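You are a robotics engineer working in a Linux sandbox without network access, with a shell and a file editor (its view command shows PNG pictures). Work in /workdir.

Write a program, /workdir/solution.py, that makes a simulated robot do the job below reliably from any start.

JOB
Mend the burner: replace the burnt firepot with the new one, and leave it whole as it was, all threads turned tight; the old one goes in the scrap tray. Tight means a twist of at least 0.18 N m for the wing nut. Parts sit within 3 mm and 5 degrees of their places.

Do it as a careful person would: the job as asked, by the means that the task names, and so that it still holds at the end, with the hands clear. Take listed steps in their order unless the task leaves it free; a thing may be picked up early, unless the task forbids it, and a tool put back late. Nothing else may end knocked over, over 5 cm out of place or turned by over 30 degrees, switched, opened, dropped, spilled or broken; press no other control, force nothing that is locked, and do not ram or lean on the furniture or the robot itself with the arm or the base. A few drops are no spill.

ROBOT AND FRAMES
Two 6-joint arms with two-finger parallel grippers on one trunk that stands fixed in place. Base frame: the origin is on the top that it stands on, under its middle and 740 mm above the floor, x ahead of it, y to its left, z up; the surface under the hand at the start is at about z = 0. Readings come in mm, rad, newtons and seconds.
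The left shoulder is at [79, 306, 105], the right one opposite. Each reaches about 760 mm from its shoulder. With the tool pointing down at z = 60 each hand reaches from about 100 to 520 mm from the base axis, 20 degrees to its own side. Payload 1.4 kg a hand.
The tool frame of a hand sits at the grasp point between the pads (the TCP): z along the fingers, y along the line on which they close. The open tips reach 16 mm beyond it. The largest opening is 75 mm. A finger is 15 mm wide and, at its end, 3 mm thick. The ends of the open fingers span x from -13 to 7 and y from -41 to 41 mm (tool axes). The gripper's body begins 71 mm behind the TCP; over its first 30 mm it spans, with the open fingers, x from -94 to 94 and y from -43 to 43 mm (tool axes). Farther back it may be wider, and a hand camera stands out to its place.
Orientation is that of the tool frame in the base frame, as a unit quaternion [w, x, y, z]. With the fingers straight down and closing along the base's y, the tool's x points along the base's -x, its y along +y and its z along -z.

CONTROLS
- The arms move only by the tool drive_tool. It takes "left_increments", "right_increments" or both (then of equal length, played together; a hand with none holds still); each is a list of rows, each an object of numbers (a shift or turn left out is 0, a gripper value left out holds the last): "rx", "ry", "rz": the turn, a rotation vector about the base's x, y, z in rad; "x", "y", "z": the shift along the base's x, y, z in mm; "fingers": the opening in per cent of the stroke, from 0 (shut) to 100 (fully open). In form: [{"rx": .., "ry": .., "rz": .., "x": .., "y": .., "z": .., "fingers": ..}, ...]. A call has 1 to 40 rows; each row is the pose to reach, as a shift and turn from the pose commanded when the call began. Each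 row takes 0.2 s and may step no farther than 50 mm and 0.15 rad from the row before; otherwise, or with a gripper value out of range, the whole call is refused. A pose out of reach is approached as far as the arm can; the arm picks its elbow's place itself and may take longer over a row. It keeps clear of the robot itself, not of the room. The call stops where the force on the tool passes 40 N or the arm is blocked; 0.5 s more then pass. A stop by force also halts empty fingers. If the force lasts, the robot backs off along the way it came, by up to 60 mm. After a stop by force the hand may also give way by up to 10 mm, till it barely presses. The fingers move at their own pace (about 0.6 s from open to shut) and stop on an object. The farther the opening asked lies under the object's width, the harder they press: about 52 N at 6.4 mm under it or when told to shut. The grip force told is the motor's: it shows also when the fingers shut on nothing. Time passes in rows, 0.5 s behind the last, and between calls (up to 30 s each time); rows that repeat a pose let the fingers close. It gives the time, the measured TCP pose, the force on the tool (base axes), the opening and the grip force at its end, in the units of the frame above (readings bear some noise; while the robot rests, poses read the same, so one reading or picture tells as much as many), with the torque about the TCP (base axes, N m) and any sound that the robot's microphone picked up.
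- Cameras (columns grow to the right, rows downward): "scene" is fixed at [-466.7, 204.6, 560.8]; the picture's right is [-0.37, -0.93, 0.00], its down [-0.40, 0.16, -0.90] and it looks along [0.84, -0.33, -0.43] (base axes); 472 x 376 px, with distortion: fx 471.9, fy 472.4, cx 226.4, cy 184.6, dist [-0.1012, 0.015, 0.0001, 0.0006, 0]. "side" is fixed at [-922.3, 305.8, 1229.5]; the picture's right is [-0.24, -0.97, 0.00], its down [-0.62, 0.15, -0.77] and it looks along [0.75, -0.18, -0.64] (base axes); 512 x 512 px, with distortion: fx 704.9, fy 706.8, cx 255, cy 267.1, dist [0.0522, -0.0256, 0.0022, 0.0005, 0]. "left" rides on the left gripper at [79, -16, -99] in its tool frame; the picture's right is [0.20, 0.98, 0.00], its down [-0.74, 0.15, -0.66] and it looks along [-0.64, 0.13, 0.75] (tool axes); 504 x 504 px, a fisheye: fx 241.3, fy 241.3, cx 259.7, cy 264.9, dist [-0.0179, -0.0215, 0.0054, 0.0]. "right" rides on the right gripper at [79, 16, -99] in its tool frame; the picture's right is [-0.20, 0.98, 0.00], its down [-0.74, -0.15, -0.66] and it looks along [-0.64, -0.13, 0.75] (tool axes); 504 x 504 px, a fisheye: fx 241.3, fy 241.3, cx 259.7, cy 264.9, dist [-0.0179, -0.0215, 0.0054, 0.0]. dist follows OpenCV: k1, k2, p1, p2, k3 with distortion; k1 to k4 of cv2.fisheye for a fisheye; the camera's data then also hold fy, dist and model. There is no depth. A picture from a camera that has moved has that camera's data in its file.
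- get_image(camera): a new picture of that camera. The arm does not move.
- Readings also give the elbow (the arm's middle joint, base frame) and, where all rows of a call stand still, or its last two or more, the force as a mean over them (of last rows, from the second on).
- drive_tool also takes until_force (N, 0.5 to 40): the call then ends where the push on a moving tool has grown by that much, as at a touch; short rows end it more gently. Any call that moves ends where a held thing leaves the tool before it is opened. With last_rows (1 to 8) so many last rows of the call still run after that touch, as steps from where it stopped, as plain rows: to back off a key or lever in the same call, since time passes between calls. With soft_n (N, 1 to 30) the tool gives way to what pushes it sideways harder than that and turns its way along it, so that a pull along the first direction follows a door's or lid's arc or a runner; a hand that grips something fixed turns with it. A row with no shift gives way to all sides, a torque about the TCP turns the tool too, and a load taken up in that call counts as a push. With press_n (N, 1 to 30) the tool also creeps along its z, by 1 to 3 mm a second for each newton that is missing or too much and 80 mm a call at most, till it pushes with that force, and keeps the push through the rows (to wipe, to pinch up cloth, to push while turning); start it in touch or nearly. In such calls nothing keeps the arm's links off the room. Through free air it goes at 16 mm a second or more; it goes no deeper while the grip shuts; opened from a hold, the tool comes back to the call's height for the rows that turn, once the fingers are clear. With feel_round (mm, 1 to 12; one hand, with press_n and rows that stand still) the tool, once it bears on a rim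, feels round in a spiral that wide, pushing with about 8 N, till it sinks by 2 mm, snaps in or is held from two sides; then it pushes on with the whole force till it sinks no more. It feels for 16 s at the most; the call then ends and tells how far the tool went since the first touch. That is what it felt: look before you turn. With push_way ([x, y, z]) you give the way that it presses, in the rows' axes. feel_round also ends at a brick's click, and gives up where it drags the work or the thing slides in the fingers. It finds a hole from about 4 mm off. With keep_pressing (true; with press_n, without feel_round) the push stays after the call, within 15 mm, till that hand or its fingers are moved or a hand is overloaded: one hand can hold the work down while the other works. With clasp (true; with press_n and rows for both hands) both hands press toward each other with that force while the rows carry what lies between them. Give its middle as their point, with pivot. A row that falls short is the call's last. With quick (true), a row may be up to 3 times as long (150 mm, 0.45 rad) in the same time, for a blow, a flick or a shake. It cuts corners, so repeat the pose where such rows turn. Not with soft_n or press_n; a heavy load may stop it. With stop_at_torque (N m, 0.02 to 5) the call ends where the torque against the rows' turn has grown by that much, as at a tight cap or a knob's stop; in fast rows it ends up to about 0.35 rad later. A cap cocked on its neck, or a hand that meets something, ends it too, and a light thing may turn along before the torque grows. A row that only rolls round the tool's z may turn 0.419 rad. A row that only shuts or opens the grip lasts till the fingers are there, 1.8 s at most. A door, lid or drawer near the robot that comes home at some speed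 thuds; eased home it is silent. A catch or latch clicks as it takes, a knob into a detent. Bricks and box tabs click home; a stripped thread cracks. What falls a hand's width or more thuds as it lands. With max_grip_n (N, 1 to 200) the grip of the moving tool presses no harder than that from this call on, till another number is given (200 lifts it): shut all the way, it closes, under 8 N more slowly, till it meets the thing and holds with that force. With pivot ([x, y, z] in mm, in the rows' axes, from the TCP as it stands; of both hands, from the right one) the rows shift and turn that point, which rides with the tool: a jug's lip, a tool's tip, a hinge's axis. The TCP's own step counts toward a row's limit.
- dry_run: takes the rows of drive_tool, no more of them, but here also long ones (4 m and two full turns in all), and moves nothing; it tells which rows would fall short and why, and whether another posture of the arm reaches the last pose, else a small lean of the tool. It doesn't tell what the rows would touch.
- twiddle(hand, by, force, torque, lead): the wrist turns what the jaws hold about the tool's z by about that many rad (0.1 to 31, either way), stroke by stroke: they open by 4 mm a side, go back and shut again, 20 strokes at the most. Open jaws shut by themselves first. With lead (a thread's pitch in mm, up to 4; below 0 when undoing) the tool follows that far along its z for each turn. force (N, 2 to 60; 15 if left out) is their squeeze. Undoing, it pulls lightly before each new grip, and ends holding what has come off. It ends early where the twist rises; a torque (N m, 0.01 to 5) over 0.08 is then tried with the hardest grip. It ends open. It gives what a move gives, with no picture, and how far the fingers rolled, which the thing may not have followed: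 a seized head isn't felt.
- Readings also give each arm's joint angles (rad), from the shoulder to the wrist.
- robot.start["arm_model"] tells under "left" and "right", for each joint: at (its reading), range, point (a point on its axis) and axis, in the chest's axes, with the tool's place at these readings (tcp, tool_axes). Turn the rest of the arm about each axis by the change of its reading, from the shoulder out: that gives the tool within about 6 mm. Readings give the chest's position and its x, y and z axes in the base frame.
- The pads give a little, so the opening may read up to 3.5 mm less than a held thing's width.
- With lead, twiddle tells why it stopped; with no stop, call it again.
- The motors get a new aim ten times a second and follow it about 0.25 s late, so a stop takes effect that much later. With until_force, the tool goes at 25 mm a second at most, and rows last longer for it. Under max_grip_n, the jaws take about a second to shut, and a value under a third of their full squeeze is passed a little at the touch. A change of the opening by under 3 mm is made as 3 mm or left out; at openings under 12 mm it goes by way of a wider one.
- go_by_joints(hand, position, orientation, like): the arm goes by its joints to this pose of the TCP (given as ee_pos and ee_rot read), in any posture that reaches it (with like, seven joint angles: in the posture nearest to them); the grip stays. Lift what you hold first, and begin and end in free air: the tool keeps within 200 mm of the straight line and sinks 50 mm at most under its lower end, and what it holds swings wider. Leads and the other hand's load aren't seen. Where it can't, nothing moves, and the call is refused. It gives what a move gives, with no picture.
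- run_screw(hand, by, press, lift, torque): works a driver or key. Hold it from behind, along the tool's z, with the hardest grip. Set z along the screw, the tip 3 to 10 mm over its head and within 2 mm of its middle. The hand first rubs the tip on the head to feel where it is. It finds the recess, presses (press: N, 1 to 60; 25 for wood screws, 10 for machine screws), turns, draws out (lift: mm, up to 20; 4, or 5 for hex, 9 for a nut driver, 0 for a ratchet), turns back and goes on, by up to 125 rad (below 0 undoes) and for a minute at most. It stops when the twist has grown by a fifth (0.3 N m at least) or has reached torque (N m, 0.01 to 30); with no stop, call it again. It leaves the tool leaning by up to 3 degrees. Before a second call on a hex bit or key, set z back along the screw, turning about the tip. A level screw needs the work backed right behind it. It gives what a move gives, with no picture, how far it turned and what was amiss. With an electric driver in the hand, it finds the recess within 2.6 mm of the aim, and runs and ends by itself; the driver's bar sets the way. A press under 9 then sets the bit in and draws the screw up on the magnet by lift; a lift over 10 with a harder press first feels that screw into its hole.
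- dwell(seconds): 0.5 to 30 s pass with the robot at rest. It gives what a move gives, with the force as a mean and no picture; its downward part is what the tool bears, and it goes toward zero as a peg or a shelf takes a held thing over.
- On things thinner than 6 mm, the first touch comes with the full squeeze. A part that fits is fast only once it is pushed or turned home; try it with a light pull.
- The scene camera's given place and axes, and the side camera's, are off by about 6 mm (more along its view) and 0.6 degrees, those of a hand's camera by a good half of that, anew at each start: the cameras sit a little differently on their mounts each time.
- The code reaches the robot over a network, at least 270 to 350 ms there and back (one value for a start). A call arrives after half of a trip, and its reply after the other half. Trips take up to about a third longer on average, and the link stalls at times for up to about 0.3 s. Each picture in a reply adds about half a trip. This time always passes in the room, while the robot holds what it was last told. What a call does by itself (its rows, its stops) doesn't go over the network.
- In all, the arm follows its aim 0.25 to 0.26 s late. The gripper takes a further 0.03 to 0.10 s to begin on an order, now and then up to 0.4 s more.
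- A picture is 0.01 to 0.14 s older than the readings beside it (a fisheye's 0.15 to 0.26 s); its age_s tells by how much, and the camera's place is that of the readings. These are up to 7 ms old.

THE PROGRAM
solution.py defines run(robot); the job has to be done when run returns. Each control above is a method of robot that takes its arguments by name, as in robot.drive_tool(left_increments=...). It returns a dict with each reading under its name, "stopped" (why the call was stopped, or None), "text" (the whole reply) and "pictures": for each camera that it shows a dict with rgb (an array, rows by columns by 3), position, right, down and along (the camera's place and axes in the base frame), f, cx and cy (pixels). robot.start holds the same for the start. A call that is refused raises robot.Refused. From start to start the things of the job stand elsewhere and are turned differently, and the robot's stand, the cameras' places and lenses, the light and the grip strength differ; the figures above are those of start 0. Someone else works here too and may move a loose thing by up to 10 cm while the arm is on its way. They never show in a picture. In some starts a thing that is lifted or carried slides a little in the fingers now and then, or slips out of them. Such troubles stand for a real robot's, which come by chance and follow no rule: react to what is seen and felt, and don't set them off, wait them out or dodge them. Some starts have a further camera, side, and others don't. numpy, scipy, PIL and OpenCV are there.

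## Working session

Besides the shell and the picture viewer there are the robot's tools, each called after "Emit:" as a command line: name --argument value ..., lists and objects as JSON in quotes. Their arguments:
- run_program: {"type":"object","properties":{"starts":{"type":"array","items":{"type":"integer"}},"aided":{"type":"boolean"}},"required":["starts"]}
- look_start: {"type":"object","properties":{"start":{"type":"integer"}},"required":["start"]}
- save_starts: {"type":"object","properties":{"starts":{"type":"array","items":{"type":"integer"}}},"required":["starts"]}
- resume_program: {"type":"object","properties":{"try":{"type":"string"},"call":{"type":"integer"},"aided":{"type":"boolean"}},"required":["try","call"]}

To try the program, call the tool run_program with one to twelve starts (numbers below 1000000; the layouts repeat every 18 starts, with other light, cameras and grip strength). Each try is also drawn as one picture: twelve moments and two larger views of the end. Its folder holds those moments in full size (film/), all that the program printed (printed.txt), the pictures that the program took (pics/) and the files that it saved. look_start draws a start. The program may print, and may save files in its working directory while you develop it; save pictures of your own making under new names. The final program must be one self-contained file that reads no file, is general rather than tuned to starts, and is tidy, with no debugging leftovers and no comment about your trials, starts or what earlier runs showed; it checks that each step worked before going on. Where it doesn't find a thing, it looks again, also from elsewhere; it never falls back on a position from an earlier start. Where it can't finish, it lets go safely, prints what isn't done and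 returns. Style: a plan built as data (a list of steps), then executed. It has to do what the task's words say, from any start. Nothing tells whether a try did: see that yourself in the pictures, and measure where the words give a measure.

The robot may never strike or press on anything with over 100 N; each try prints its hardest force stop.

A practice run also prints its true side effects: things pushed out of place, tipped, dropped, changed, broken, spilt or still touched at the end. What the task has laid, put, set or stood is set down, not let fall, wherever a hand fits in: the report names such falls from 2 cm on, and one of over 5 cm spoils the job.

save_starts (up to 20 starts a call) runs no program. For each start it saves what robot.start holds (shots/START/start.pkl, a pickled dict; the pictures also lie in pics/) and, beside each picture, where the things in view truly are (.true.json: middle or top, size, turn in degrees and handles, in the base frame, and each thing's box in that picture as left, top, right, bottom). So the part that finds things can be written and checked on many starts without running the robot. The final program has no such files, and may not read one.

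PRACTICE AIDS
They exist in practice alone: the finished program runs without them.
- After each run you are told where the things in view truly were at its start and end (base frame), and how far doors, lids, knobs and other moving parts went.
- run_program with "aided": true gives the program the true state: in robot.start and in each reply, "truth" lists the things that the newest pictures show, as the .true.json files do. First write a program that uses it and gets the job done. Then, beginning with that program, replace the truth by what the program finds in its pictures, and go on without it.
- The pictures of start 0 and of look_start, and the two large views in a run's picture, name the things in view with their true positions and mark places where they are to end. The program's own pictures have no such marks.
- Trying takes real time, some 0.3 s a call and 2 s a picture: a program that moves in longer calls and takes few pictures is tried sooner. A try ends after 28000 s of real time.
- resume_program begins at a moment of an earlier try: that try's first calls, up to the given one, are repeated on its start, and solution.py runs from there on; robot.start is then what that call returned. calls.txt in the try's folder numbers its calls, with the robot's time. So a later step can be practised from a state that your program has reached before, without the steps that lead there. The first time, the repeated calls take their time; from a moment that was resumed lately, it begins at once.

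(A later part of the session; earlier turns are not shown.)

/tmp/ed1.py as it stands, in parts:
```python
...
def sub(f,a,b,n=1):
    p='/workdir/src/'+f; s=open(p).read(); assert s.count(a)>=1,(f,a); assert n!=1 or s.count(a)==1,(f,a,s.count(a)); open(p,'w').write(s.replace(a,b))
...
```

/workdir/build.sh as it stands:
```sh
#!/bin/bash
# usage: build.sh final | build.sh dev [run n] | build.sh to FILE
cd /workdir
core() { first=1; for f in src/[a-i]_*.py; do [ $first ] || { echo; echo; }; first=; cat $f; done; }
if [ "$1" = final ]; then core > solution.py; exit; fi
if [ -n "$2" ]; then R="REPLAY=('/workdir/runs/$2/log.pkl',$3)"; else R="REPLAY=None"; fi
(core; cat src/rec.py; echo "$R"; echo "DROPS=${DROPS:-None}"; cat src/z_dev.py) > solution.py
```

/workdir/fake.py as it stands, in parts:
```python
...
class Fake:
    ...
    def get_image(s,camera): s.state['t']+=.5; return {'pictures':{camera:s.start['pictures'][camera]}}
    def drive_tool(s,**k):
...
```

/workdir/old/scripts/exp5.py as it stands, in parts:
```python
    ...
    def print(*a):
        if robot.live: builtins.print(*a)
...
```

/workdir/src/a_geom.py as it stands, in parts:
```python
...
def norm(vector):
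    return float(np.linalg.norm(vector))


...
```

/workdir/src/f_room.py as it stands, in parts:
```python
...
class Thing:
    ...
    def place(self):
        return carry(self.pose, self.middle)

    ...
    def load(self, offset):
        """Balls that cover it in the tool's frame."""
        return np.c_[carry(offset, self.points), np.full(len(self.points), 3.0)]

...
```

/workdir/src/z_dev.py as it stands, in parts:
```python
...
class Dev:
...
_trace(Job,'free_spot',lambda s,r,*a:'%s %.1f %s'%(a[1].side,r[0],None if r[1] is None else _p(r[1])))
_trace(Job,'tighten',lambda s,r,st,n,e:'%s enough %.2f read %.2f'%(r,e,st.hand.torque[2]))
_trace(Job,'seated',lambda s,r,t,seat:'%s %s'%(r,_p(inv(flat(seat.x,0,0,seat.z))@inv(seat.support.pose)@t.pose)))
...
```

Emit:
resume_program --try "021_start113" --call 470 --aided true

```text
start 113: the program ran to its end; ended at 1232 s after 128 calls; force stops 0; side effects: none; picture: runs/027_start113/film.png
truly, at the start (base frame, mm): burner base middle [392.0, -94.0, 48.0], turned -32.0 degrees; new firepot middle [204.0, 65.0, 30.0], turned 14.0 degrees; baffle bar middle [385.0, -107.0, 92.0], turned -32.0 degrees; wing nut middle [327.0, -71.0, 98.0], turned -32.0 degrees; wing nut middle [442.0, -143.0, 98.0], turned -32.0 degrees; burnt firepot middle [385.0, -107.0, 52.0], turned -32.0 degrees; scrap tray top [454.0, -355.0, 4.0], turned 51.0 degrees; scrap tray middle [454.0, -355.0, 11.0], turned 51.0 degrees; leaflet middle [530.0, 124.0, 133.0], turned -48.0 degrees; white tile shard middle [127.0, 480.0, 9.0], turned -136.0 degrees
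truly, at the end (base frame, mm): burner base middle [393.0, -93.0, 48.0], turned -32.0 degrees; new firepot middle [385.0, -105.0, 52.0], turned -32.0 degrees; baffle bar middle [386.0, -105.0, 92.0], turned -32.0 degrees; wing nut middle [327.0, -70.0, 98.0], turned 126.0 degrees; wing nut middle [442.0, -142.0, 98.0], turned 120.0 degrees; burnt firepot middle [454.0, -355.0, 34.0], turned 51.0 degrees; scrap tray top [454.0, -355.0, 4.0], turned 51.0 degrees; scrap tray middle [454.0, -355.0, 11.0], turned 51.0 degrees; leaflet middle [530.0, 124.0, 133.0], turned -48.0 degrees
True [ 392. -104.   48.] -32.0
stroke from 31 False read 0.09 [(130.0, 99.0)]
stroke from 145 True read -0.04 [(124.0, 99.0)]
 tighten None read 0.06 [(-46.0, 99.0)]
stroke from 145 False read 0.13 [(132.0, 98.0)]
stroke from 145 True read -0.17 [(129.0, 98.0)]
 tighten 134 read 0.43 [(122.0, 98.0)]
stroke from 145 True read -0.12 [(122.0, 98.0)]
 tighten 134 read 0.48 [(120.0, 98.0)]
The second nut holds a twist of 0.39 N m.
```

```bash
cd /workdir && cat > solution.py <<'E'
import numpy as np
def run(robot):
    def show(tag, r):
        nut = [(t['yaw'], t['foot_top_z'][0]) for t in r.get('truth', []) if t['name'] == 'wing nut' and t['centre'][0] > 400]
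        print(tag, 'pos', np.round(r['right_ee_pos'], 1).tolist(), 'gap', r['right_finger_gap'], 'F', np.round(r['right_force']).tolist(),
              'tq', r['right_ft_torque'], 'q6 %.3f' % r['right_joint angles'][6], nut)
        return r
    def go(tag, n=1, **row):
        return show(tag, robot.drive_tool(right_increments=[row] * n))
    show('start', robot.start)
    print(robot.start['right_joint angles'], robot.start['right_ee_rot'])
    go('still', 3, z=0.0)
    robot.get_image(camera='right')
    go('open', 4, fingers=27)
    go('shut', 4, fingers=0)
    for _ in range(3):
        for _ in range(4):
            r = robot.drive_tool(right_increments=[{'rz': -0.06}])
        show('on 14deg', r)
    go('open', 4, fingers=27)
    for _ in range(5):
        go('down 2', 2, z=-2.0)
E
```

```text
(no output)
```

Emit:
resume_program --try "021_start113" --call 464 --aided true

```text
start 113: the program ran to its end; ended at 1030 s after 22 calls; force stops 0; side effects: burner bridge is still touched; picture: runs/028_start113/film.png
truly, at the start (base frame, mm): burner base middle [392.0, -94.0, 48.0], turned -32.0 degrees; new firepot middle [204.0, 65.0, 30.0], turned 14.0 degrees; baffle bar middle [385.0, -107.0, 92.0], turned -32.0 degrees; wing nut middle [327.0, -71.0, 98.0], turned -32.0 degrees; wing nut middle [442.0, -143.0, 98.0], turned -32.0 degrees; burnt firepot middle [385.0, -107.0, 52.0], turned -32.0 degrees; scrap tray top [454.0, -355.0, 4.0], turned 51.0 degrees; scrap tray middle [454.0, -355.0, 11.0], turned 51.0 degrees; leaflet middle [530.0, 124.0, 133.0], turned -48.0 degrees; white tile shard middle [127.0, 480.0, 9.0], turned -136.0 degrees
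truly, at the end (base frame, mm): burner base middle [393.0, -93.0, 48.0], turned -32.0 degrees; new firepot middle [385.0, -105.0, 52.0], turned -32.0 degrees; baffle bar middle [386.0, -106.0, 92.0], turned -32.0 degrees; wing nut middle [327.0, -70.0, 98.0], turned 126.0 degrees; wing nut middle [442.0, -142.0, 99.0], turned 154.0 degrees; burnt firepot middle [454.0, -355.0, 34.0], turned 51.0 degrees; scrap tray top [454.0, -355.0, 4.0], turned 51.0 degrees; scrap tray middle [454.0, -355.0, 11.0], turned 51.0 degrees; leaflet middle [530.0, 124.0, 133.0], turned -48.0 degrees; white tile shard middle [127.0, 480.0, 9.0], turned -136.0 degrees
start pos [431.0, -142.1, 103.2] gap 13.5 F [2.0, -0.0, 4.0] tq [0.44, 0.36, 0.44] q6 0.347 [(-164.0, 88.0)]
[0.361, 0.703, 0.0, 0.956, 1.464, 1.56, 0.347] [0.006, -0.007, 1.0, 0.008]
still pos [430.9, -141.6, 103.2] gap 13.5 F [-1.0, -2.0, 3.0] tq [0.4, 0.26, 0.43] q6 0.360 [(-165.0, 88.0)]
open pos [431.6, -143.0, 103.6] gap 20.2 F [-2.0, -2.0, 1.0] tq [0.03, 0.11, 0.07] q6 0.403 [(-165.0, 88.0)]
shut pos [431.9, -140.8, 103.7] gap 13.2 F [3.0, 1.0, 5.0] tq [0.29, 0.04, 0.0] q6 0.405 [(-167.0, 88.0)]
on 14deg pos [432.2, -138.3, 103.6] gap 13.5 F [-7.0, -4.0, 0.0] tq [0.54, -0.01, 0.09] q6 0.620 [(180.0, 88.0)]
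on 14deg pos [433.4, -136.7, 104.0] gap 13.5 F [-1.0, -1.0, 2.0] tq [0.59, -0.21, 0.17] q6 0.827 [(167.0, 88.0)]
on 14deg pos [434.9, -134.6, 104.2] gap 13.5 F [4.0, -0.0, 4.0] tq [0.61, -0.06, 0.29] q6 1.045 [(154.0, 88.0)]
open pos [435.1, -136.4, 104.4] gap 20.2 F [4.0, 1.0, 5.0] tq [0.08, 0.07, 0.03] q6 1.084 [(154.0, 88.0)]
down 2 pos [435.0, -136.4, 104.3] gap 20.2 F [3.0, 2.0, 4.0] tq [0.12, 0.09, 0.06] q6 1.086 [(154.0, 88.0)]
down 2 pos [435.0, -136.5, 104.2] gap 20.2 F [3.0, 2.0, 5.0] tq [0.07, 0.05, 0.04] q6 1.086 [(154.0, 88.0)]
down 2 pos [435.0, -136.5, 104.0] gap 20.2 F [4.0, 1.0, 8.0] tq [0.07, 0.09, 0.04] q6 1.086 [(154.0, 88.0)]
down 2 pos [434.9, -136.5, 103.9] gap 20.2 F [3.0, 2.0, 8.0] tq [0.03, 0.04, 0.04] q6 1.086 [(154.0, 88.0)]
down 2 pos [434.9, -136.4, 103.7] gap 20.2 F [3.0, 1.0, 8.0] tq [0.03, 0.07, 0.07] q6 1.086 [(154.0, 88.0)]
```

```bash
cd /workdir && cat > /tmp/e23.py <<'E'
import sys; sys.path.insert(0,'/tmp')
from ed1 import sub
sub('z_dev.py',"""lambda s,r,st,n,e:'%s enough %.2f read %.2f'%(r,e,st.hand.torque[2]))""","""lambda s,r,st,n,e:'%s enough %.2f read %.2f %s'%(r if r is None else round(np.degrees(r)),e,st.hand.torque[2],[(t['yaw'],t['foot_top_z'][0]) for t in Dev.rec.log[-1][2].get('truth',[]) if t['name']=='wing nut' and norm(t['centre'][:2]-n.place[:2])<50]))""")
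E
./py /tmp/e23.py; cat src/rec.py | cut -c1-160 | sed -n 1,22p; ./build.sh dev && (timeout 400 ./py fake.py 2 2>&1 | tail -5 | cut -c1-200)
```

```text
import pickle as _pk, time as _tm
class Recorder:
    """Development only: keeps every call and reply; can first play back an earlier log."""
    def __init__(self, robot, replay=None):
        self.robot=robot; self.Refused=robot.Refused if robot else ValueError; self.old=[]
        if replay:
            self.old=_pk.load(open(replay[0],'rb'))[:replay[1]+1]
        self.start=self.old[0][2] if replay else robot.start
        self.log=[('start',{},self.start)]
    def __getattr__(self,name):
        def call(**k):
            i=len(self.log)
            if i<len(self.old):
                assert self.old[i][0]==name,(i,name,self.old[i][0])
                self.log.append(self.old[i]); return self.old[i][2]
            if self.robot is None: raise SystemExit('end of log')
            r=getattr(self.robot,name)(**k); self.log.append((name,k,r)); return r
        return call
    @property
    def live(self): return len(self.log)>=len(self.old)
    def save(self):
        if self.robot is not None: _pk.dump(self.log,open('log.pkl','wb'))
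2 The first nut holds a twist of 0.45 N m.
The second nut holds a twist of 0.45 N m.
The burner is mended.
  cpu 43 t 714 calls 329 leaf {} ['r0', 'r0', 'r0', 'r0', 'r55', 'r0', 'r0', 'r0', 'r0']
```

Emit:
run_program --starts '[122,123,124,126,127,128,129,130,131,132,133,134]' --aided true

```text
start 122: the program ran to its end; ended at 1073 s after 447 calls; force stops 0; side effects: none; picture: runs/029_start122/film.png
truly, at the start (base frame, mm): burner base middle [210.0, -24.0, 48.0], turned -45.0 degrees; new firepot middle [273.0, -203.0, 30.0], turned 78.0 degrees; baffle bar middle [199.0, -34.0, 92.0], turned -45.0 degrees; wing nut middle [152.0, 14.0, 98.0], turned -45.0 degrees; wing nut middle [247.0, -83.0, 98.0], turned -45.0 degrees; burnt firepot middle [199.0, -34.0, 52.0], turned -45.0 degrees; scrap tray top [432.0, -88.0, 4.0], turned -7.0 degrees; leaflet middle [543.0, 197.0, 133.0], turned -49.0 degrees; scrap tray middle [432.0, -88.0, 11.0], turned -7.0 degrees; white tile shard middle [163.0, 516.0, 9.0], turned -136.0 degrees
truly, at the end (base frame, mm): burner base middle [210.0, -24.0, 48.0], turned -46.0 degrees; new firepot middle [199.0, -34.0, 52.0], turned -46.0 degrees; baffle bar middle [200.0, -34.0, 92.0], turned -46.0 degrees; wing nut middle [152.0, 14.0, 98.0], turned 8.0 degrees; wing nut middle [247.0, -83.0, 98.0], turned 127.0 degrees; burnt firepot middle [432.0, -88.0, 34.0], turned -7.0 degrees; scrap tray top [432.0, -88.0, 4.0], turned -7.0 degrees; white tile shard middle [163.0, 516.0, 9.0], turned -136.0 degrees; leaflet middle [543.0, 197.0, 133.0], turned -49.0 degrees; scrap tray middle [432.0, -88.0, 11.0], turned -7.0 degrees
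Trouble: the right arm was stopped in row 23 (right hand): the held thing left the tool; the commanded pose is now the 
The first nut holds a twist of 0.43 N m.
The second nut holds a twist of 0.44 N m.
The burner is mended.

start 123: the program ran to its end; ended at 1112 s after 497 calls; force stops 0; side effects: none; picture: runs/029_start123/film.png
truly, at the start (base frame, mm): burner base middle [235.0, 47.0, 48.0], turned -93.0 degrees; new firepot middle [236.0, -277.0, 30.0], turned 133.0 degrees; baffle bar middle [220.0, 48.0, 92.0], turned -93.0 degrees; wing nut middle [223.0, 116.0, 98.0], turned -93.0 degrees; wing nut middle [217.0, -20.0, 98.0], turned -93.0 degrees; burnt firepot middle [220.0, 48.0, 52.0], turned -93.0 degrees; scrap tray top [424.0, -283.0, 4.0], turned 171.0 degrees; scrap tray middle [424.0, -283.0, 11.0], turned 171.0 degrees; leaflet middle [528.0, 121.0, 133.0], turned -43.0 degrees; white tile shard middle [163.0, 516.0, 9.0], turned -136.0 degrees
truly, at the end (base frame, mm): burner base middle [234.0, 48.0, 48.0], turned -93.0 degrees; new firepot middle [219.0, 49.0, 52.0], turned -93.0 degrees; baffle bar middle [220.0, 49.0, 92.0], turned -93.0 degrees; wing nut middle [222.0, 117.0, 98.0], turned -144.0 degrees; wing nut middle [217.0, -19.0, 98.0], turned -39.0 degrees; burnt firepot middle [424.0, -284.0, 34.0], turned 171.0 degrees; scrap tray top [424.0, -283.0, 4.0], turned 171.0 degrees; scrap tray middle [424.0, -283.0, 11.0], turned 171.0 degrees; white tile shard middle [163.0, 516.0, 9.0], turned -136.0 degrees; leaflet middle [528.0, 121.0, 133.0], turned -43.0 degrees
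The first nut holds a twist of 0.38 N m.
The second nut holds a twist of 0.46 N m.
The burner is mended.

start 124: the program ran to its end; ended at 1038 s after 428 calls; force stops 0; side effects: none; picture: runs/029_start124/film.png
truly, at the start (base frame, mm): burner base middle [324.0, -146.0, 48.0], turned -81.0 degrees; new firepot middle [352.0, -353.0, 30.0], turned -116.0 degrees; baffle bar middle [309.0, -148.0, 92.0], turned -81.0 degrees; wing nut middle [299.0, -81.0, 98.0], turned -81.0 degrees; wing nut middle [320.0, -215.0, 98.0], turned -81.0 degrees; burnt firepot middle [309.0, -148.0, 52.0], turned -81.0 degrees; scrap tray top [338.0, -577.0, 4.0], turned 23.0 degrees; leaflet middle [698.0, -225.0, 133.0], turned -92.0 degrees; white tile shard middle [680.0, 250.0, 9.0], turned 179.0 degrees; scrap tray middle [338.0, -577.0, 11.0], turned 23.0 degrees
truly, at the end (base frame, mm): burner base middle [324.0, -146.0, 48.0], turned -81.0 degrees; new firepot middle [310.0, -148.0, 52.0], turned 99.0 degrees; baffle bar middle [310.0, -148.0, 92.0], turned -81.0 degrees; wing nut middle [299.0, -81.0, 98.0], turned -51.0 degrees; wing nut middle [320.0, -216.0, 98.0], turned 99.0 degrees; burnt firepot middle [340.0, -579.0, 34.0], turned 23.0 degrees; scrap tray top [338.0, -577.0, 4.0], turned 23.0 degrees; scrap tray middle [338.0, -577.0, 11.0], turned 23.0 degrees
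The first nut holds a twist of 0.35 N m.
The second nut holds a twist of 0.49 N m.
The burner is mended.

start 126: the program ran to its end; ended at 1232 s after 556 calls; force stops 0; side effects: none; picture: runs/029_start126/film.png
truly, at the start (base frame, mm): burner base middle [250.0, 88.0, 48.0], turned -58.0 degrees; new firepot middle [288.0, -143.0, 30.0], turned 48.0 degrees; baffle bar middle [238.0, 81.0, 92.0], turned -58.0 degrees; wing nut middle [202.0, 138.0, 98.0], turned -58.0 degrees; wing nut middle [273.0, 23.0, 98.0], turned -58.0 degrees; burnt firepot middle [238.0, 81.0, 52.0], turned -58.0 degrees; scrap tray top [455.0, -184.0, 4.0], turned 11.0 degrees; scrap tray middle [455.0, -184.0, 11.0], turned 11.0 degrees; white tile shard middle [163.0, 516.0, 9.0], turned -136.0 degrees; leaflet middle [524.0, 174.0, 133.0], turned -40.0 degrees
truly, at the end (base frame, mm): burner base middle [250.0, 88.0, 48.0], turned -58.0 degrees; new firepot middle [238.0, 82.0, 52.0], turned -58.0 degrees; baffle bar middle [238.0, 80.0, 92.0], turned -58.0 degrees; wing nut middle [202.0, 138.0, 98.0], turned 46.0 degrees; wing nut middle [273.0, 23.0, 98.0], turned 20.0 degrees; burnt firepot middle [457.0, -183.0, 34.0], turned -169.0 degrees; scrap tray top [455.0, -184.0, 4.0], turned 11.0 degrees; white tile shard middle [163.0, 516.0, 9.0], turned -136.0 degrees; leaflet middle [522.0, 173.0, 133.0], turned -40.0 degrees; scrap tray middle [455.0, -184.0, 11.0], turned 11.0 degrees
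The first nut holds a twist of 0.41 N m.
Trouble: the left arm was held back from a pose out of reach
Trouble: the left arm was held back from a pose out of reach
Trouble: the left arm was held back from a pose out of reach
Trouble: the left arm was held back from a pose out of reach
The second nut holds a twist of 0.52 N m.
The burner is mended.

start 127: the program ran to its end; ended at 1193 s after 583 calls; force stops 0; side effects: none; picture: runs/029_start127/film.png
truly, at the start (base frame, mm): burner base middle [399.0, 183.0, 48.0], turned -23.0 degrees; new firepot middle [224.0, -56.0, 30.0], turned 174.0 degrees; baffle bar middle [394.0, 169.0, 92.0], turned -23.0 degrees; wing nut middle [331.0, 195.0, 98.0], turned -23.0 degrees; wing nut middle [456.0, 142.0, 98.0], turned -23.0 degrees; burnt firepot middle [394.0, 169.0, 52.0], turned -23.0 degrees; scrap tray top [430.0, -177.0, 4.0], turned 64.0 degrees; scrap tray middle [430.0, -177.0, 11.0], turned 64.0 degrees; leaflet middle [647.0, 148.0, 133.0], turned -83.0 degrees; white tile shard middle [630.0, 500.0, 9.0], turned 179.0 degrees
truly, at the end (base frame, mm): burner base middle [399.0, 183.0, 48.0], turned -23.0 degrees; new firepot middle [393.0, 169.0, 52.0], turned 157.0 degrees; baffle bar middle [394.0, 169.0, 92.0], turned -23.0 degrees; wing nut middle [331.0, 195.0, 98.0], turned 60.0 degrees; wing nut middle [456.0, 142.0, 98.0], turned -121.0 degrees; burnt firepot middle [431.0, -179.0, 34.0], turned -56.0 degrees; scrap tray top [431.0, -178.0, 4.0], turned 64.0 degrees; scrap tray middle [431.0, -178.0, 11.0], turned 64.0 degrees
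Trouble: the second nut doesn't turn
The first nut holds a twist of 0.43 N m.
The second nut holds a twist of 0.43 N m.
The burner is mended.

start 128: the program ran to its end; ended at 1115 s after 494 calls; force stops 0; side effects: none; picture: runs/029_start128/film.png
truly, at the start (base frame, mm): burner base middle [303.0, -61.0, 48.0], turned -68.0 degrees; new firepot middle [408.0, -207.0, 30.0], turned 22.0 degrees; baffle bar middle [289.0, -67.0, 92.0], turned -68.0 degrees; wing nut middle [263.0, -4.0, 98.0], turned -68.0 degrees; wing nut middle [314.0, -130.0, 98.0], turned -68.0 degrees; burnt firepot middle [289.0, -67.0, 52.0], turned -68.0 degrees; scrap tray top [743.0, -276.0, 4.0], turned 82.0 degrees; white tile shard middle [304.0, 374.0, 9.0], turned -136.0 degrees; leaflet middle [549.0, 60.0, 133.0], turned -31.0 degrees; scrap tray middle [743.0, -276.0, 11.0], turned 82.0 degrees
truly, at the end (base frame, mm): burner base middle [303.0, -62.0, 48.0], turned -68.0 degrees; new firepot middle [290.0, -67.0, 52.0], turned -68.0 degrees; baffle bar middle [288.0, -68.0, 92.0], turned -68.0 degrees; wing nut middle [263.0, -4.0, 98.0], turned -44.0 degrees; wing nut middle [315.0, -130.0, 98.0], turned 115.0 degrees; burnt firepot middle [748.0, -275.0, 34.0], turned 7.0 degrees; scrap tray top [746.0, -276.0, 4.0], turned 82.0 degrees; white tile shard middle [304.0, 374.0, 9.0], turned -136.0 degrees
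Trouble: the bar isn't where it was
The first nut holds a twist of 0.47 N m.
The second nut holds a twist of 0.43 N m.
The burner is mended.

start 129: the program ran to its end; ended at 1073 s after 506 calls; force stops 0; side effects: none; picture: runs/029_start129/film.png
truly, at the start (base frame, mm): burner base middle [313.0, -40.0, 48.0], turned -64.0 degrees; new firepot middle [312.0, -230.0, 30.0], turned 135.0 degrees; baffle bar middle [300.0, -46.0, 92.0], turned -64.0 degrees; wing nut middle [270.0, 15.0, 98.0], turned -64.0 degrees; wing nut middle [330.0, -107.0, 98.0], turned -64.0 degrees; burnt firepot middle [300.0, -46.0, 52.0], turned -64.0 degrees; scrap tray top [467.0, -332.0, 4.0], turned 51.0 degrees; scrap tray middle [467.0, -332.0, 11.0], turned 51.0 degrees; white tile shard middle [127.0, 480.0, 9.0], turned -136.0 degrees; leaflet middle [444.0, 139.0, 133.0], turned -47.0 degrees
truly, at the end (base frame, mm): burner base middle [313.0, -40.0, 48.0], turned -64.0 degrees; new firepot middle [300.0, -46.0, 52.0], turned 116.0 degrees; baffle bar middle [300.0, -47.0, 92.0], turned -64.0 degrees; wing nut middle [270.0, 14.0, 98.0], turned 140.0 degrees; wing nut middle [329.0, -108.0, 98.0], turned 122.0 degrees; burnt firepot middle [467.0, -332.0, 34.0], turned 51.0 degrees; scrap tray top [467.0, -332.0, 4.0], turned 51.0 degrees; leaflet middle [443.0, 138.0, 133.0], turned -47.0 degrees; white tile shard middle [127.0, 480.0, 9.0], turned -136.0 degrees; scrap tray middle [467.0, -332.0, 11.0], turned 51.0 degrees
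The first nut holds a twist of 0.52 N m.
The second nut holds a twist of 0.38 N m.
The burner is mended.

start 130: the program ran to its end; ended at 1120 s after 461 calls; force stops 0; side effects: none; picture: runs/029_start130/film.png
truly, at the start (base frame, mm): burner base middle [175.0, 56.0, 48.0], turned -35.0 degrees; new firepot middle [366.0, 58.0, 30.0], turned -60.0 degrees; baffle bar middle [167.0, 43.0, 92.0], turned -35.0 degrees; wing nut middle [111.0, 82.0, 98.0], turned -35.0 degrees; wing nut middle [223.0, 5.0, 98.0], turned -35.0 degrees; burnt firepot middle [167.0, 43.0, 52.0], turned -35.0 degrees; scrap tray top [692.0, 88.0, 4.0], turned 101.0 degrees; leaflet middle [399.0, 327.0, 133.0], turned -13.0 degrees; scrap tray middle [692.0, 88.0, 11.0], turned 101.0 degrees
truly, at the end (base frame, mm): burner base middle [175.0, 56.0, 48.0], turned -35.0 degrees; new firepot middle [167.0, 43.0, 52.0], turned -34.0 degrees; baffle bar middle [168.0, 44.0, 92.0], turned -35.0 degrees; wing nut middle [111.0, 82.0, 98.0], turned -174.0 degrees; wing nut middle [223.0, 5.0, 98.0], turned -163.0 degrees; burnt firepot middle [689.0, 90.0, 34.0], turned -19.0 degrees; scrap tray top [689.0, 88.0, 4.0], turned 101.0 degrees; leaflet middle [399.0, 327.0, 133.0], turned -13.0 degrees
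The first nut holds a twist of 0.38 N m.
The second nut holds a twist of 0.49 N m.
The burner is mended.

start 131: the program ran to its end; ended at 1081 s after 465 calls; force stops 0; side effects: none; picture: runs/029_start131/film.png
truly, at the start (base frame, mm): burner base middle [392.0, -94.0, 48.0], turned -32.0 degrees; new firepot middle [204.0, 65.0, 30.0], turned 14.0 degrees; baffle bar middle [385.0, -107.0, 92.0], turned -32.0 degrees; wing nut middle [327.0, -71.0, 98.0], turned -32.0 degrees; wing nut middle [442.0, -143.0, 98.0], turned -32.0 degrees; burnt firepot middle [385.0, -107.0, 52.0], turned -32.0 degrees; scrap tray top [454.0, -355.0, 4.0], turned 51.0 degrees; scrap tray middle [454.0, -355.0, 11.0], turned 51.0 degrees; leaflet middle [530.0, 124.0, 133.0], turned -48.0 degrees; white tile shard middle [127.0, 480.0, 9.0], turned -136.0 degrees
truly, at the end (base frame, mm): burner base middle [393.0, -94.0, 48.0], turned -32.0 degrees; new firepot middle [385.0, -105.0, 52.0], turned -32.0 degrees; baffle bar middle [386.0, -106.0, 92.0], turned -32.0 degrees; wing nut middle [327.0, -70.0, 98.0], turned 118.0 degrees; wing nut middle [442.0, -142.0, 98.0], turned 108.0 degrees; burnt firepot middle [455.0, -354.0, 34.0], turned 52.0 degrees; scrap tray top [454.0, -355.0, 4.0], turned 51.0 degrees; scrap tray middle [454.0, -355.0, 11.0], turned 51.0 degrees; white tile shard middle [127.0, 480.0, 9.0], turned -136.0 degrees; leaflet middle [530.0, 124.0, 133.0], turned -48.0 degrees
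The first nut holds a twist of 0.45 N m.
The second nut holds a twist of 0.39 N m.
The burner is mended.

start 132: the program ran to its end; ended at 1043 s after 441 calls; force stops 0; side effects: none; picture: runs/029_start132/film.png
truly, at the start (base frame, mm): burner base middle [312.0, -173.0, 48.0], turned 8.0 degrees; new firepot middle [515.0, -257.0, 30.0], turned 143.0 degrees; baffle bar middle [314.0, -188.0, 92.0], turned 8.0 degrees; wing nut middle [247.0, -197.0, 98.0], turned 8.0 degrees; wing nut middle [382.0, -178.0, 98.0], turned 8.0 degrees; burnt firepot middle [314.0, -188.0, 52.0], turned 8.0 degrees; scrap tray top [612.0, -77.0, 4.0], turned 131.0 degrees; leaflet middle [479.0, 193.0, 133.0], turned 17.0 degrees; scrap tray middle [612.0, -77.0, 11.0], turned 131.0 degrees
truly, at the end (base frame, mm): burner base middle [312.0, -173.0, 48.0], turned 8.0 degrees; new firepot middle [315.0, -188.0, 52.0], turned -172.0 degrees; baffle bar middle [315.0, -187.0, 92.0], turned 8.0 degrees; wing nut middle [247.0, -197.0, 98.0], turned 98.0 degrees; wing nut middle [382.0, -178.0, 98.0], turned 99.0 degrees; burnt firepot middle [611.0, -79.0, 34.0], turned 12.0 degrees; scrap tray top [611.0, -78.0, 4.0], turned 131.0 degrees; leaflet middle [479.0, 193.0, 133.0], turned 17.0 degrees
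The first nut holds a twist of 0.39 N m.
The second nut holds a twist of 0.37 N m.
The burner is mended.

start 133: the program ran to its end; ended at 1128 s after 541 calls; force stops 0; side effects: none; picture: runs/029_start133/film.png
truly, at the start (base frame, mm): burner base middle [251.0, 82.0, 48.0], turned -92.0 degrees; new firepot middle [369.0, -102.0, 30.0], turned -4.0 degrees; baffle bar middle [236.0, 82.0, 92.0], turned -92.0 degrees; wing nut middle [238.0, 150.0, 98.0], turned -92.0 degrees; wing nut middle [234.0, 14.0, 98.0], turned -92.0 degrees; burnt firepot middle [236.0, 82.0, 52.0], turned -92.0 degrees; scrap tray top [510.0, -273.0, 4.0], turned 12.0 degrees; scrap tray middle [510.0, -273.0, 11.0], turned 12.0 degrees; white tile shard middle [163.0, 516.0, 9.0], turned -136.0 degrees; leaflet middle [548.0, 154.0, 133.0], turned -38.0 degrees
truly, at the end (base frame, mm): burner base middle [252.0, 83.0, 48.0], turned -92.0 degrees; new firepot middle [237.0, 83.0, 52.0], turned 88.0 degrees; baffle bar middle [238.0, 83.0, 92.0], turned -92.0 degrees; wing nut middle [239.0, 151.0, 98.0], turned 41.0 degrees; wing nut middle [234.0, 15.0, 98.0], turned 143.0 degrees; burnt firepot middle [507.0, -274.0, 34.0], turned -168.0 degrees; scrap tray top [510.0, -273.0, 4.0], turned 12.0 degrees; white tile shard middle [163.0, 516.0, 9.0], turned -136.0 degrees; scrap tray middle [510.0, -273.0, 11.0], turned 12.0 degrees; leaflet middle [548.0, 154.0, 133.0], turned -38.0 degrees
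The first nut holds a twist of 0.35 N m.
The second nut holds a twist of 0.40 N m.
The burner is mended.

start 134: the program ran to its end; ended at 1191 s after 637 calls; force stops 0; side effects: none; picture: runs/029_start134/film.png
truly, at the start (base frame, mm): burner base middle [252.0, -53.0, 48.0], turned -46.0 degrees; new firepot middle [444.0, 173.0, 30.0], turned -95.0 degrees; baffle bar middle [242.0, -63.0, 92.0], turned -46.0 degrees; wing nut middle [194.0, -15.0, 98.0], turned -46.0 degrees; wing nut middle [289.0, -112.0, 98.0], turned -46.0 degrees; burnt firepot middle [242.0, -63.0, 52.0], turned -46.0 degrees; scrap tray top [471.0, -18.0, 4.0], turned -67.0 degrees; leaflet middle [378.0, 377.0, 133.0], turned -3.0 degrees; scrap tray middle [471.0, -18.0, 11.0], turned -67.0 degrees
truly, at the end (base frame, mm): burner base middle [252.0, -52.0, 48.0], turned -46.0 degrees; new firepot middle [242.0, -63.0, 52.0], turned -46.0 degrees; baffle bar middle [242.0, -62.0, 92.0], turned -46.0 degrees; wing nut middle [194.0, -14.0, 98.0], turned -33.0 degrees; wing nut middle [289.0, -112.0, 98.0], turned 120.0 degrees; burnt firepot middle [471.0, -15.0, 34.0], turned 158.0 degrees; scrap tray top [471.0, -18.0, 4.0], turned -67.0 degrees; leaflet middle [378.0, 377.0, 133.0], turned -3.0 degrees
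The first nut holds a twist of 0.50 N m.
The second nut holds a twist of 0.48 N m.
The burner is mended.
```

```bash
cd /workdir && for r in runs/029_*; do echo "${r#*start}: $(grep -E 'tighten (-?[0-9])' $r/notes.txt | sed -E 's/.*tighten (-?[0-9]+) enough (\S+) read (\S+) \[\((-?[0-9]+).0, ([0-9]+).*/\1:\3(\4,\5)/' | tr '\n' ' ') none:$(grep -c 'tighten None' $r/notes.txt)"; done; grep -n -B14 -A6 "doesn't turn" runs/029_start127/notes.txt | cut -c1-170 | head -30
```

```text
122: 37:0.43(12,87) 32:0.50(8,87) 155:0.46(131,87) 151:0.53(127,87)  none:0
123: 35:0.43(-37,87) 33:0.46(-39,87) -66:0.50(-137,87) -74:0.52(-144,87)  none:0
124: 193:0.43(-49,87) 187:0.44(-51,87) 161:0.42(103,87) 158:0.57(99,87)  none:0
126: 87:0.44(51,87) 80:0.49(46,87) 71:0.39(35,87) 66:0.48(31,87) 61:0.57(25,87) 58:0.56(23,87) 57:0.50(22,87) 54:0.60(20,87)  none:0
127: 68:0.45(66,87) 61:0.51(60,87) 64:0.44(-116,87) 59:0.51(-121,87)  none:2
128: 188:0.42(-38,87) 181:0.54(-43,87) 168:0.46(120,87) 162:0.51(116,87)  none:0
129: 188:0.46(145,87) 180:0.60(141,87) 167:0.43(125,87) 163:0.46(122,87)  none:1
130: 24:0.40(-170,87) 19:0.46(-174,87) 35:0.46(-159,87) 27:0.58(-163,87)  none:0
131: 135:0.44(123,87) 129:0.52(118,87) 125:0.38(114,87) 118:0.47(108,87)  none:0
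132: 68:0.49(100,87) 69:0.46(98,87) 74:0.50(103,87) 70:0.46(99,87)  none:0
133: 37:0.46(146,87) 33:0.43(143,87) -64:0.45(44,87) -68:0.48(41,87)  none:1
134: 176:0.45(-31,87) 171:0.58(-33,87) 147:0.46(122,87) 146:0.55(120,87)  none:3
157-138 399   comes_up False 0.5 F[6 -2 -1] 
158-139 404   reach miss 1.3 [1.1 0.6 0.7] F[4 -1 2] 
159-140 408   set_nut 93.21 gap 13.2 tq -0.01 F[5 -3 2] err [-2 1 2 4] tilt1 
160-141 409   comes_up False 4.0 F[2 -2 -0] 
161-142 413   aim left burner 1.30
162-142 413    reach miss 1.3 [1.2 0.4 -0.3] F[1 -0 1] 
163-143 413    see burner OK ex0.68/390/c0 d [-0.5 0.1 0.3 -0.0 0.0 0.1] at [391.4 170.1 1.9 -22.8 0.2] err [-2 1 1 0] tilt0 
164-144 415    reach miss 1.0 [-0.4 0.8 -0.6] F[6 -2 2] 
165-144 415   reach miss 1.0 [-0.4 0.8 -0.6] F[6 -2 2] 
166-145 420   set_nut 93.71 gap 13.3 tq -0.01 F[6 -2 2] err [-2 2 2 4] tilt1 
167-146 421   comes_up False 5.0 F[7 -2 2] 
168-147 426   reach miss 1.0 [-0.1 0.9 -0.5] F[5 -3 2] 
169-148 428   STOP left stopped in row 5 (left hand): the torque grew by the amount asked; the commanded pose is n F [4 -1 3] tq-0.02
170-148 428   set_nut 93.80 gap 13.3 tq -0.02 F[4 -1 3] err [-2 2 2 4] tilt0 
171:148 428   !! Trouble("the second nut doesn't turn")
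172-148 428 recover
173-151 433 take_off second nut
174-151 433  unscrew second nut
175-151 433   come_to_nut second nut 0.26
176-151 433    ways l5.1/8 l5.1/8 l6.7/4 cpu2.1
177-151 433    come_to left burner 65 55.00
```

```bash
cd /workdir && n=$(grep -n "held back" runs/029_start126/notes.txt | head -1 | cut -d: -f1); sed -n "$((n-8)),$((n+75))p" runs/029_start126/notes.txt | grep -v "reach miss\|see burner OK" | cut -c1-150
```

```text
435 1005  set_nut 87.80 gap 13.2 tq 0.09 F[0 -1 -0] err [2 2 1 -2] tilt0 
438 1024  set_nut 87.30 gap 13.2 tq 0.10 F[2 -3 0] err [2 2 1 -3] tilt0 
441 1032  STOP left stopped in row 5 (left hand): the torque grew by the amount asked; the commanded pose is n F [2 -1 2] tq-0.10
441 1032  set_nut 87.00 gap 13.0 tq -0.10 F[2 -1 2] err [2 2 1 1] tilt0 
449 1040   set_nut 87.00 gap 13.0 tq 0.39 F[-2 3 -0] err [2 2 1 -7] tilt0 
449 1040  tighten 71 enough 0.38 read 0.39 [(35.0, 87.0)] 
450 1042  STOP left held back from a pose out of reach F [-1 1 1] tq0.06
451 1043  !! Trouble('the left arm was held back from a pose out of reach')
451 1043 recover
454 1048 screw_on second nut
454 1048  come_to_nut second nut -0.26
454 1048   ways l0.0/0 l0.0/0 l0.9/4 cpu1.9
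454 1048   come_to left burner 65 55.00
455 1052    way left vias 0 gap 28 
457 1054   ways l0.0/0 l0.0/0 l0.9/4 cpu1.9
457 1054   come_to left burner 45
457 1054    way left vias 0 gap 32 
459 1060   come_to left burner 45
459 1060    way left vias 0 gap 25 
462 1065   see second nut OK ex0.66/37/c0 d [0.0 -0.2 -0.0 0.0 0.0 7.5] loc [68.2 0.0 87.0 93.8 0.0] err [2 2 1 1] tilt0 
462 1065   set_nut 86.98 gap 55.0 tq 0.03 F[0 0 1] err [2 2 1 1] tilt0 
462 1065   come_to left burner 35
462 1065    way left vias 2 gap 22 
464 1072   aim left burner 1.50
466 1074  aim left burner 1.30
469 1079  STOP left stopped in row 6 (left hand): the torque grew by the amount asked; the commanded pose is n F [1 0 1] tq-0.18
469 1079  set_nut 87.00 gap 13.0 tq -0.18 F[1 0 1] err [2 2 1 20] tilt0 
472 1082   set_nut 87.00 gap 13.0 tq 0.48 F[-3 2 0] err [2 2 1 -8] tilt0 
472 1082  tighten 66 enough 0.38 read 0.48 [(31.0, 87.0)] 
473 1084  STOP left held back from a pose out of reach F [-0 -0 -0] tq0.01
474 1085  !! Trouble('the left arm was held back from a pose out of reach')
474 1085 recover
477 1090 screw_on second nut
477 1090  come_to_nut second nut -0.26
477 1090   ways l0.0/0 l0.0/0 l0.9/4 cpu2.0
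477 1090   come_to left burner 65 55.00
478 1093    way left vias 0 gap 28 
480 1096   ways l0.0/0 l0.0/0 l0.9/4 cpu2.2
480 1096   come_to left burner 45
480 1096    way left vias 0 gap 31 
482 1102   come_to left burner 45
482 1102    way left vias 0 gap 25 
485 1108   see second nut OK ex0.54/31/c1 d [0.4 -0.7 0.2 0.1 0.0 -0.6] loc [68.6 0.2 87.1 80.3 0.0] err [3 2 1 -9] tilt0 
485 1108   set_nut 87.14 gap 54.8 tq 0.04 F[-2 3 -4] err [2 2 1 -9] tilt0 
485 1108   come_to left burner 35
485 1108    way left vias 2 gap 23 
487 1114   aim left burner 1.50
489 1116  aim left burner 1.30
493 1122  STOP left stopped in row 1 (left hand): the torque grew by the amount asked; the commanded pose is n F [-0 1 1] tq0.21
493 1122  set_nut 87.00 gap 13.0 tq 0.21 F[-0 1 1] err [2 2 2 25] tilt0 
495 1124   set_nut 87.00 gap 13.0 tq 0.57 F[-4 6 1] err [2 2 2 -7] tilt0 
495 1124  tighten 61 enough 0.38 read 0.57 [(25.0, 87.0)] 
496 1125  STOP left held back from a pose out of reach F [0 0 -0] tq0.04
497 1126  !! Trouble('the left arm was held back from a pose out of reach')
497 1126 recover
500 1132 screw_on second nut
500 1132  come_to_nut second nut -0.26
500 1132   ways l0.0/0 l0.0/0 l0.9/4 cpu2.1
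500 1132   come_to left burner 65 55.00
501 1135    way left vias 0 gap 30 
503 1138   ways l0.0/0 l0.0/0 l0.9/4 cpu2.0
503 1138   come_to left burner 45
```

```bash
cd /workdir && cat > /tmp/q16.py <<'E'
import pickle,numpy as np
L=pickle.load(open('/workdir/runs/029_start126/log.pkl','rb'))
for i in (449,450,473):
    n,k,r=L[i]
    print(i,{a:b for a,b in k.items() if 'incr' not in a},r['left_joint angles'],r['stopped'])
    if i==450:
        for row in k['left_increments']: print('  ',{a:round(b,3) for a,b in row.items()})
    print([l[:400] for l in r['text'].splitlines() if 'reach' in l or 'row' in l])
print([ (j['range']) for j in L[0][2]['arm_model']['left']['joints']] if 'joints' in L[0][2]['arm_model']['left'] else L[0][2]['arm_model']['left'])
E
./py /tmp/q16.py | cut -c1-600; sed -n 110,135p src/e_hand.py
```

```text
449 {} [0.805, 0.353, 0.0, 1.464, 1.307, 1.56, 1.126] None
[]
450 {'quick': True} [0.801, 0.353, 0.0, 1.464, 1.307, 1.559, 1.126] None
   {'x': 0.0, 'y': 0.0, 'z': 0.0, 'rx': 0.0, 'ry': 0.0, 'rz': 0.0, 'fingers': 73.333}
   {'x': 0.0, 'y': 0.0, 'z': 0.0, 'rx': 0.0, 'ry': 0.0, 'rz': 0.0, 'fingers': 73.333}
   {'x': 0.138, 'y': -0.176, 'z': 3.015, 'rx': 0.0, 'ry': 0.0, 'rz': 0.055, 'fingers': 73.333}
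   {'x': 3.054, 'y': 3.428, 'z': 6.216, 'rx': -0.015, 'ry': -0.007, 'rz': 0.179, 'fingers': 73.333}
   {'x': 3.165, 'y': 3.24, 'z': 6.289, 'rx': -0.016, 'ry': -0.004, 'rz': 0.308, 'fingers': 73.333}
   {'x': 3.271, 'y': 3.169, 'z': 6.324, 'rx': -0.017, 'ry': -0.002, 'rz': 0.392, 'fingers': 73.333}
   {'x': 2.475, 'y': 2.488, 'z': 6.341, 'rx': -0.017, 'ry': -0.001, 'rz': 0.428, 'fingers': 73.333}
   {'x': 2.068, 'y': 2.321, 'z': 1.626, 'rx': -0.013, 'ry': 0.002, 'rz': 0.423, 'fingers': 73.333}
["left hand out of reach, approached as far as the arm can: row 1 (row 1: the arm can't take that pose from this posture; short by 0.0 mm and 0.052 rad)"]
473 {'quick': True} [0.806, 0.37, 0.0, 1.443, 1.318, 1.552, 1.047] None
["left hand out of reach, approached as far as the arm can: row 1 (row 1: the arm can't take that pose from this posture; short by 0.0 mm and 0.052 rad)"]
{'at': [-0.28344, 0.40527, 0.00017, 1.31022, 1.39679, 1.5783, -0.29583], 'range': [[-2.58309, 3.01942], [-1.53589, 2.05949], [0.0, 0.0], [0.03491, 3.05433], [-1.53589, 1.53589], [0.03491, 3.10669], [-2.05949, 2.05949]], 'point': [[60.0, 300.0, -40.9], [79.2, 305.6, 0.0], [79.2, 305.6, 0.0], [179.1, 334.7, 242.7], [420.2, 404.9, 266.7], [460.2, 416.6, 193.9], [423.2, 406.1, 157.5]], 'axis': [[0.0, 0.0, -1.0], [-0.2796, 0.9601, 0.0], [0.0, 0.0, 0.0], [-0.2796, 0.9601, 0.0], [-0.2796, 0.9601, 0.0], [0.9597, 0.2795, 0.0295], [-0.0262, -0.0154, 0.9995]], 'slides': [False, False, False, False, False
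    def solve(self, pose):
        """The readings at which the tool truly has this pose, and their distance from the joints' ends."""
        errors = self.belief.mean[self.part]
        angles, stretch = self.linkage.solve(pose @ inv(nudged(np.eye(4), errors[6:12] + errors[12:])))
        angles = angles - errors[:6]
        barred = [np.abs(angles - posture)[:4].max() - 0.25 for posture in self.barred]
        # The wrist's end stop acts on its true angle, whose offset grows as the arm stretches.
        wrist = self.linkage.high[3] - angles[3] - errors[3] * max(1.2 * (angles[1] - angles[2]), 1)
        return angles, min(self.linkage.room(angles), stretch, wrist, *barred)

    def leaning(self, pose, most=1.0, room=0.04):
        """The pose, leant outward about the pads as little as gives the joints this room, or else the most room."""
        pads, tried = carry(pose, PAD * UP), []
        about = np.cross(unit((pads - self.linkage.foot[:3, 3]) * [1, 1, 0]), UP)
        for lean in np.arange(0, most ** 0.5, 0.04) ** 2:
            leant = frame(pads, turn(about * lean) @ pose[:3, :3]) @ frame(-PAD * UP)
            left = self.solve(leant)[1]
            if left > room:
                return leant
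            tried.append((min(left, 0.01) - 0.1 * lean, leant))
        return max(tried, key=first)[1]

    def posture(self, pose):
        """The readings for a pose, or for the nearest one that the arm can take."""
        return self.solve(self.leaning(pose, 0.3, 0.01))[0]
```

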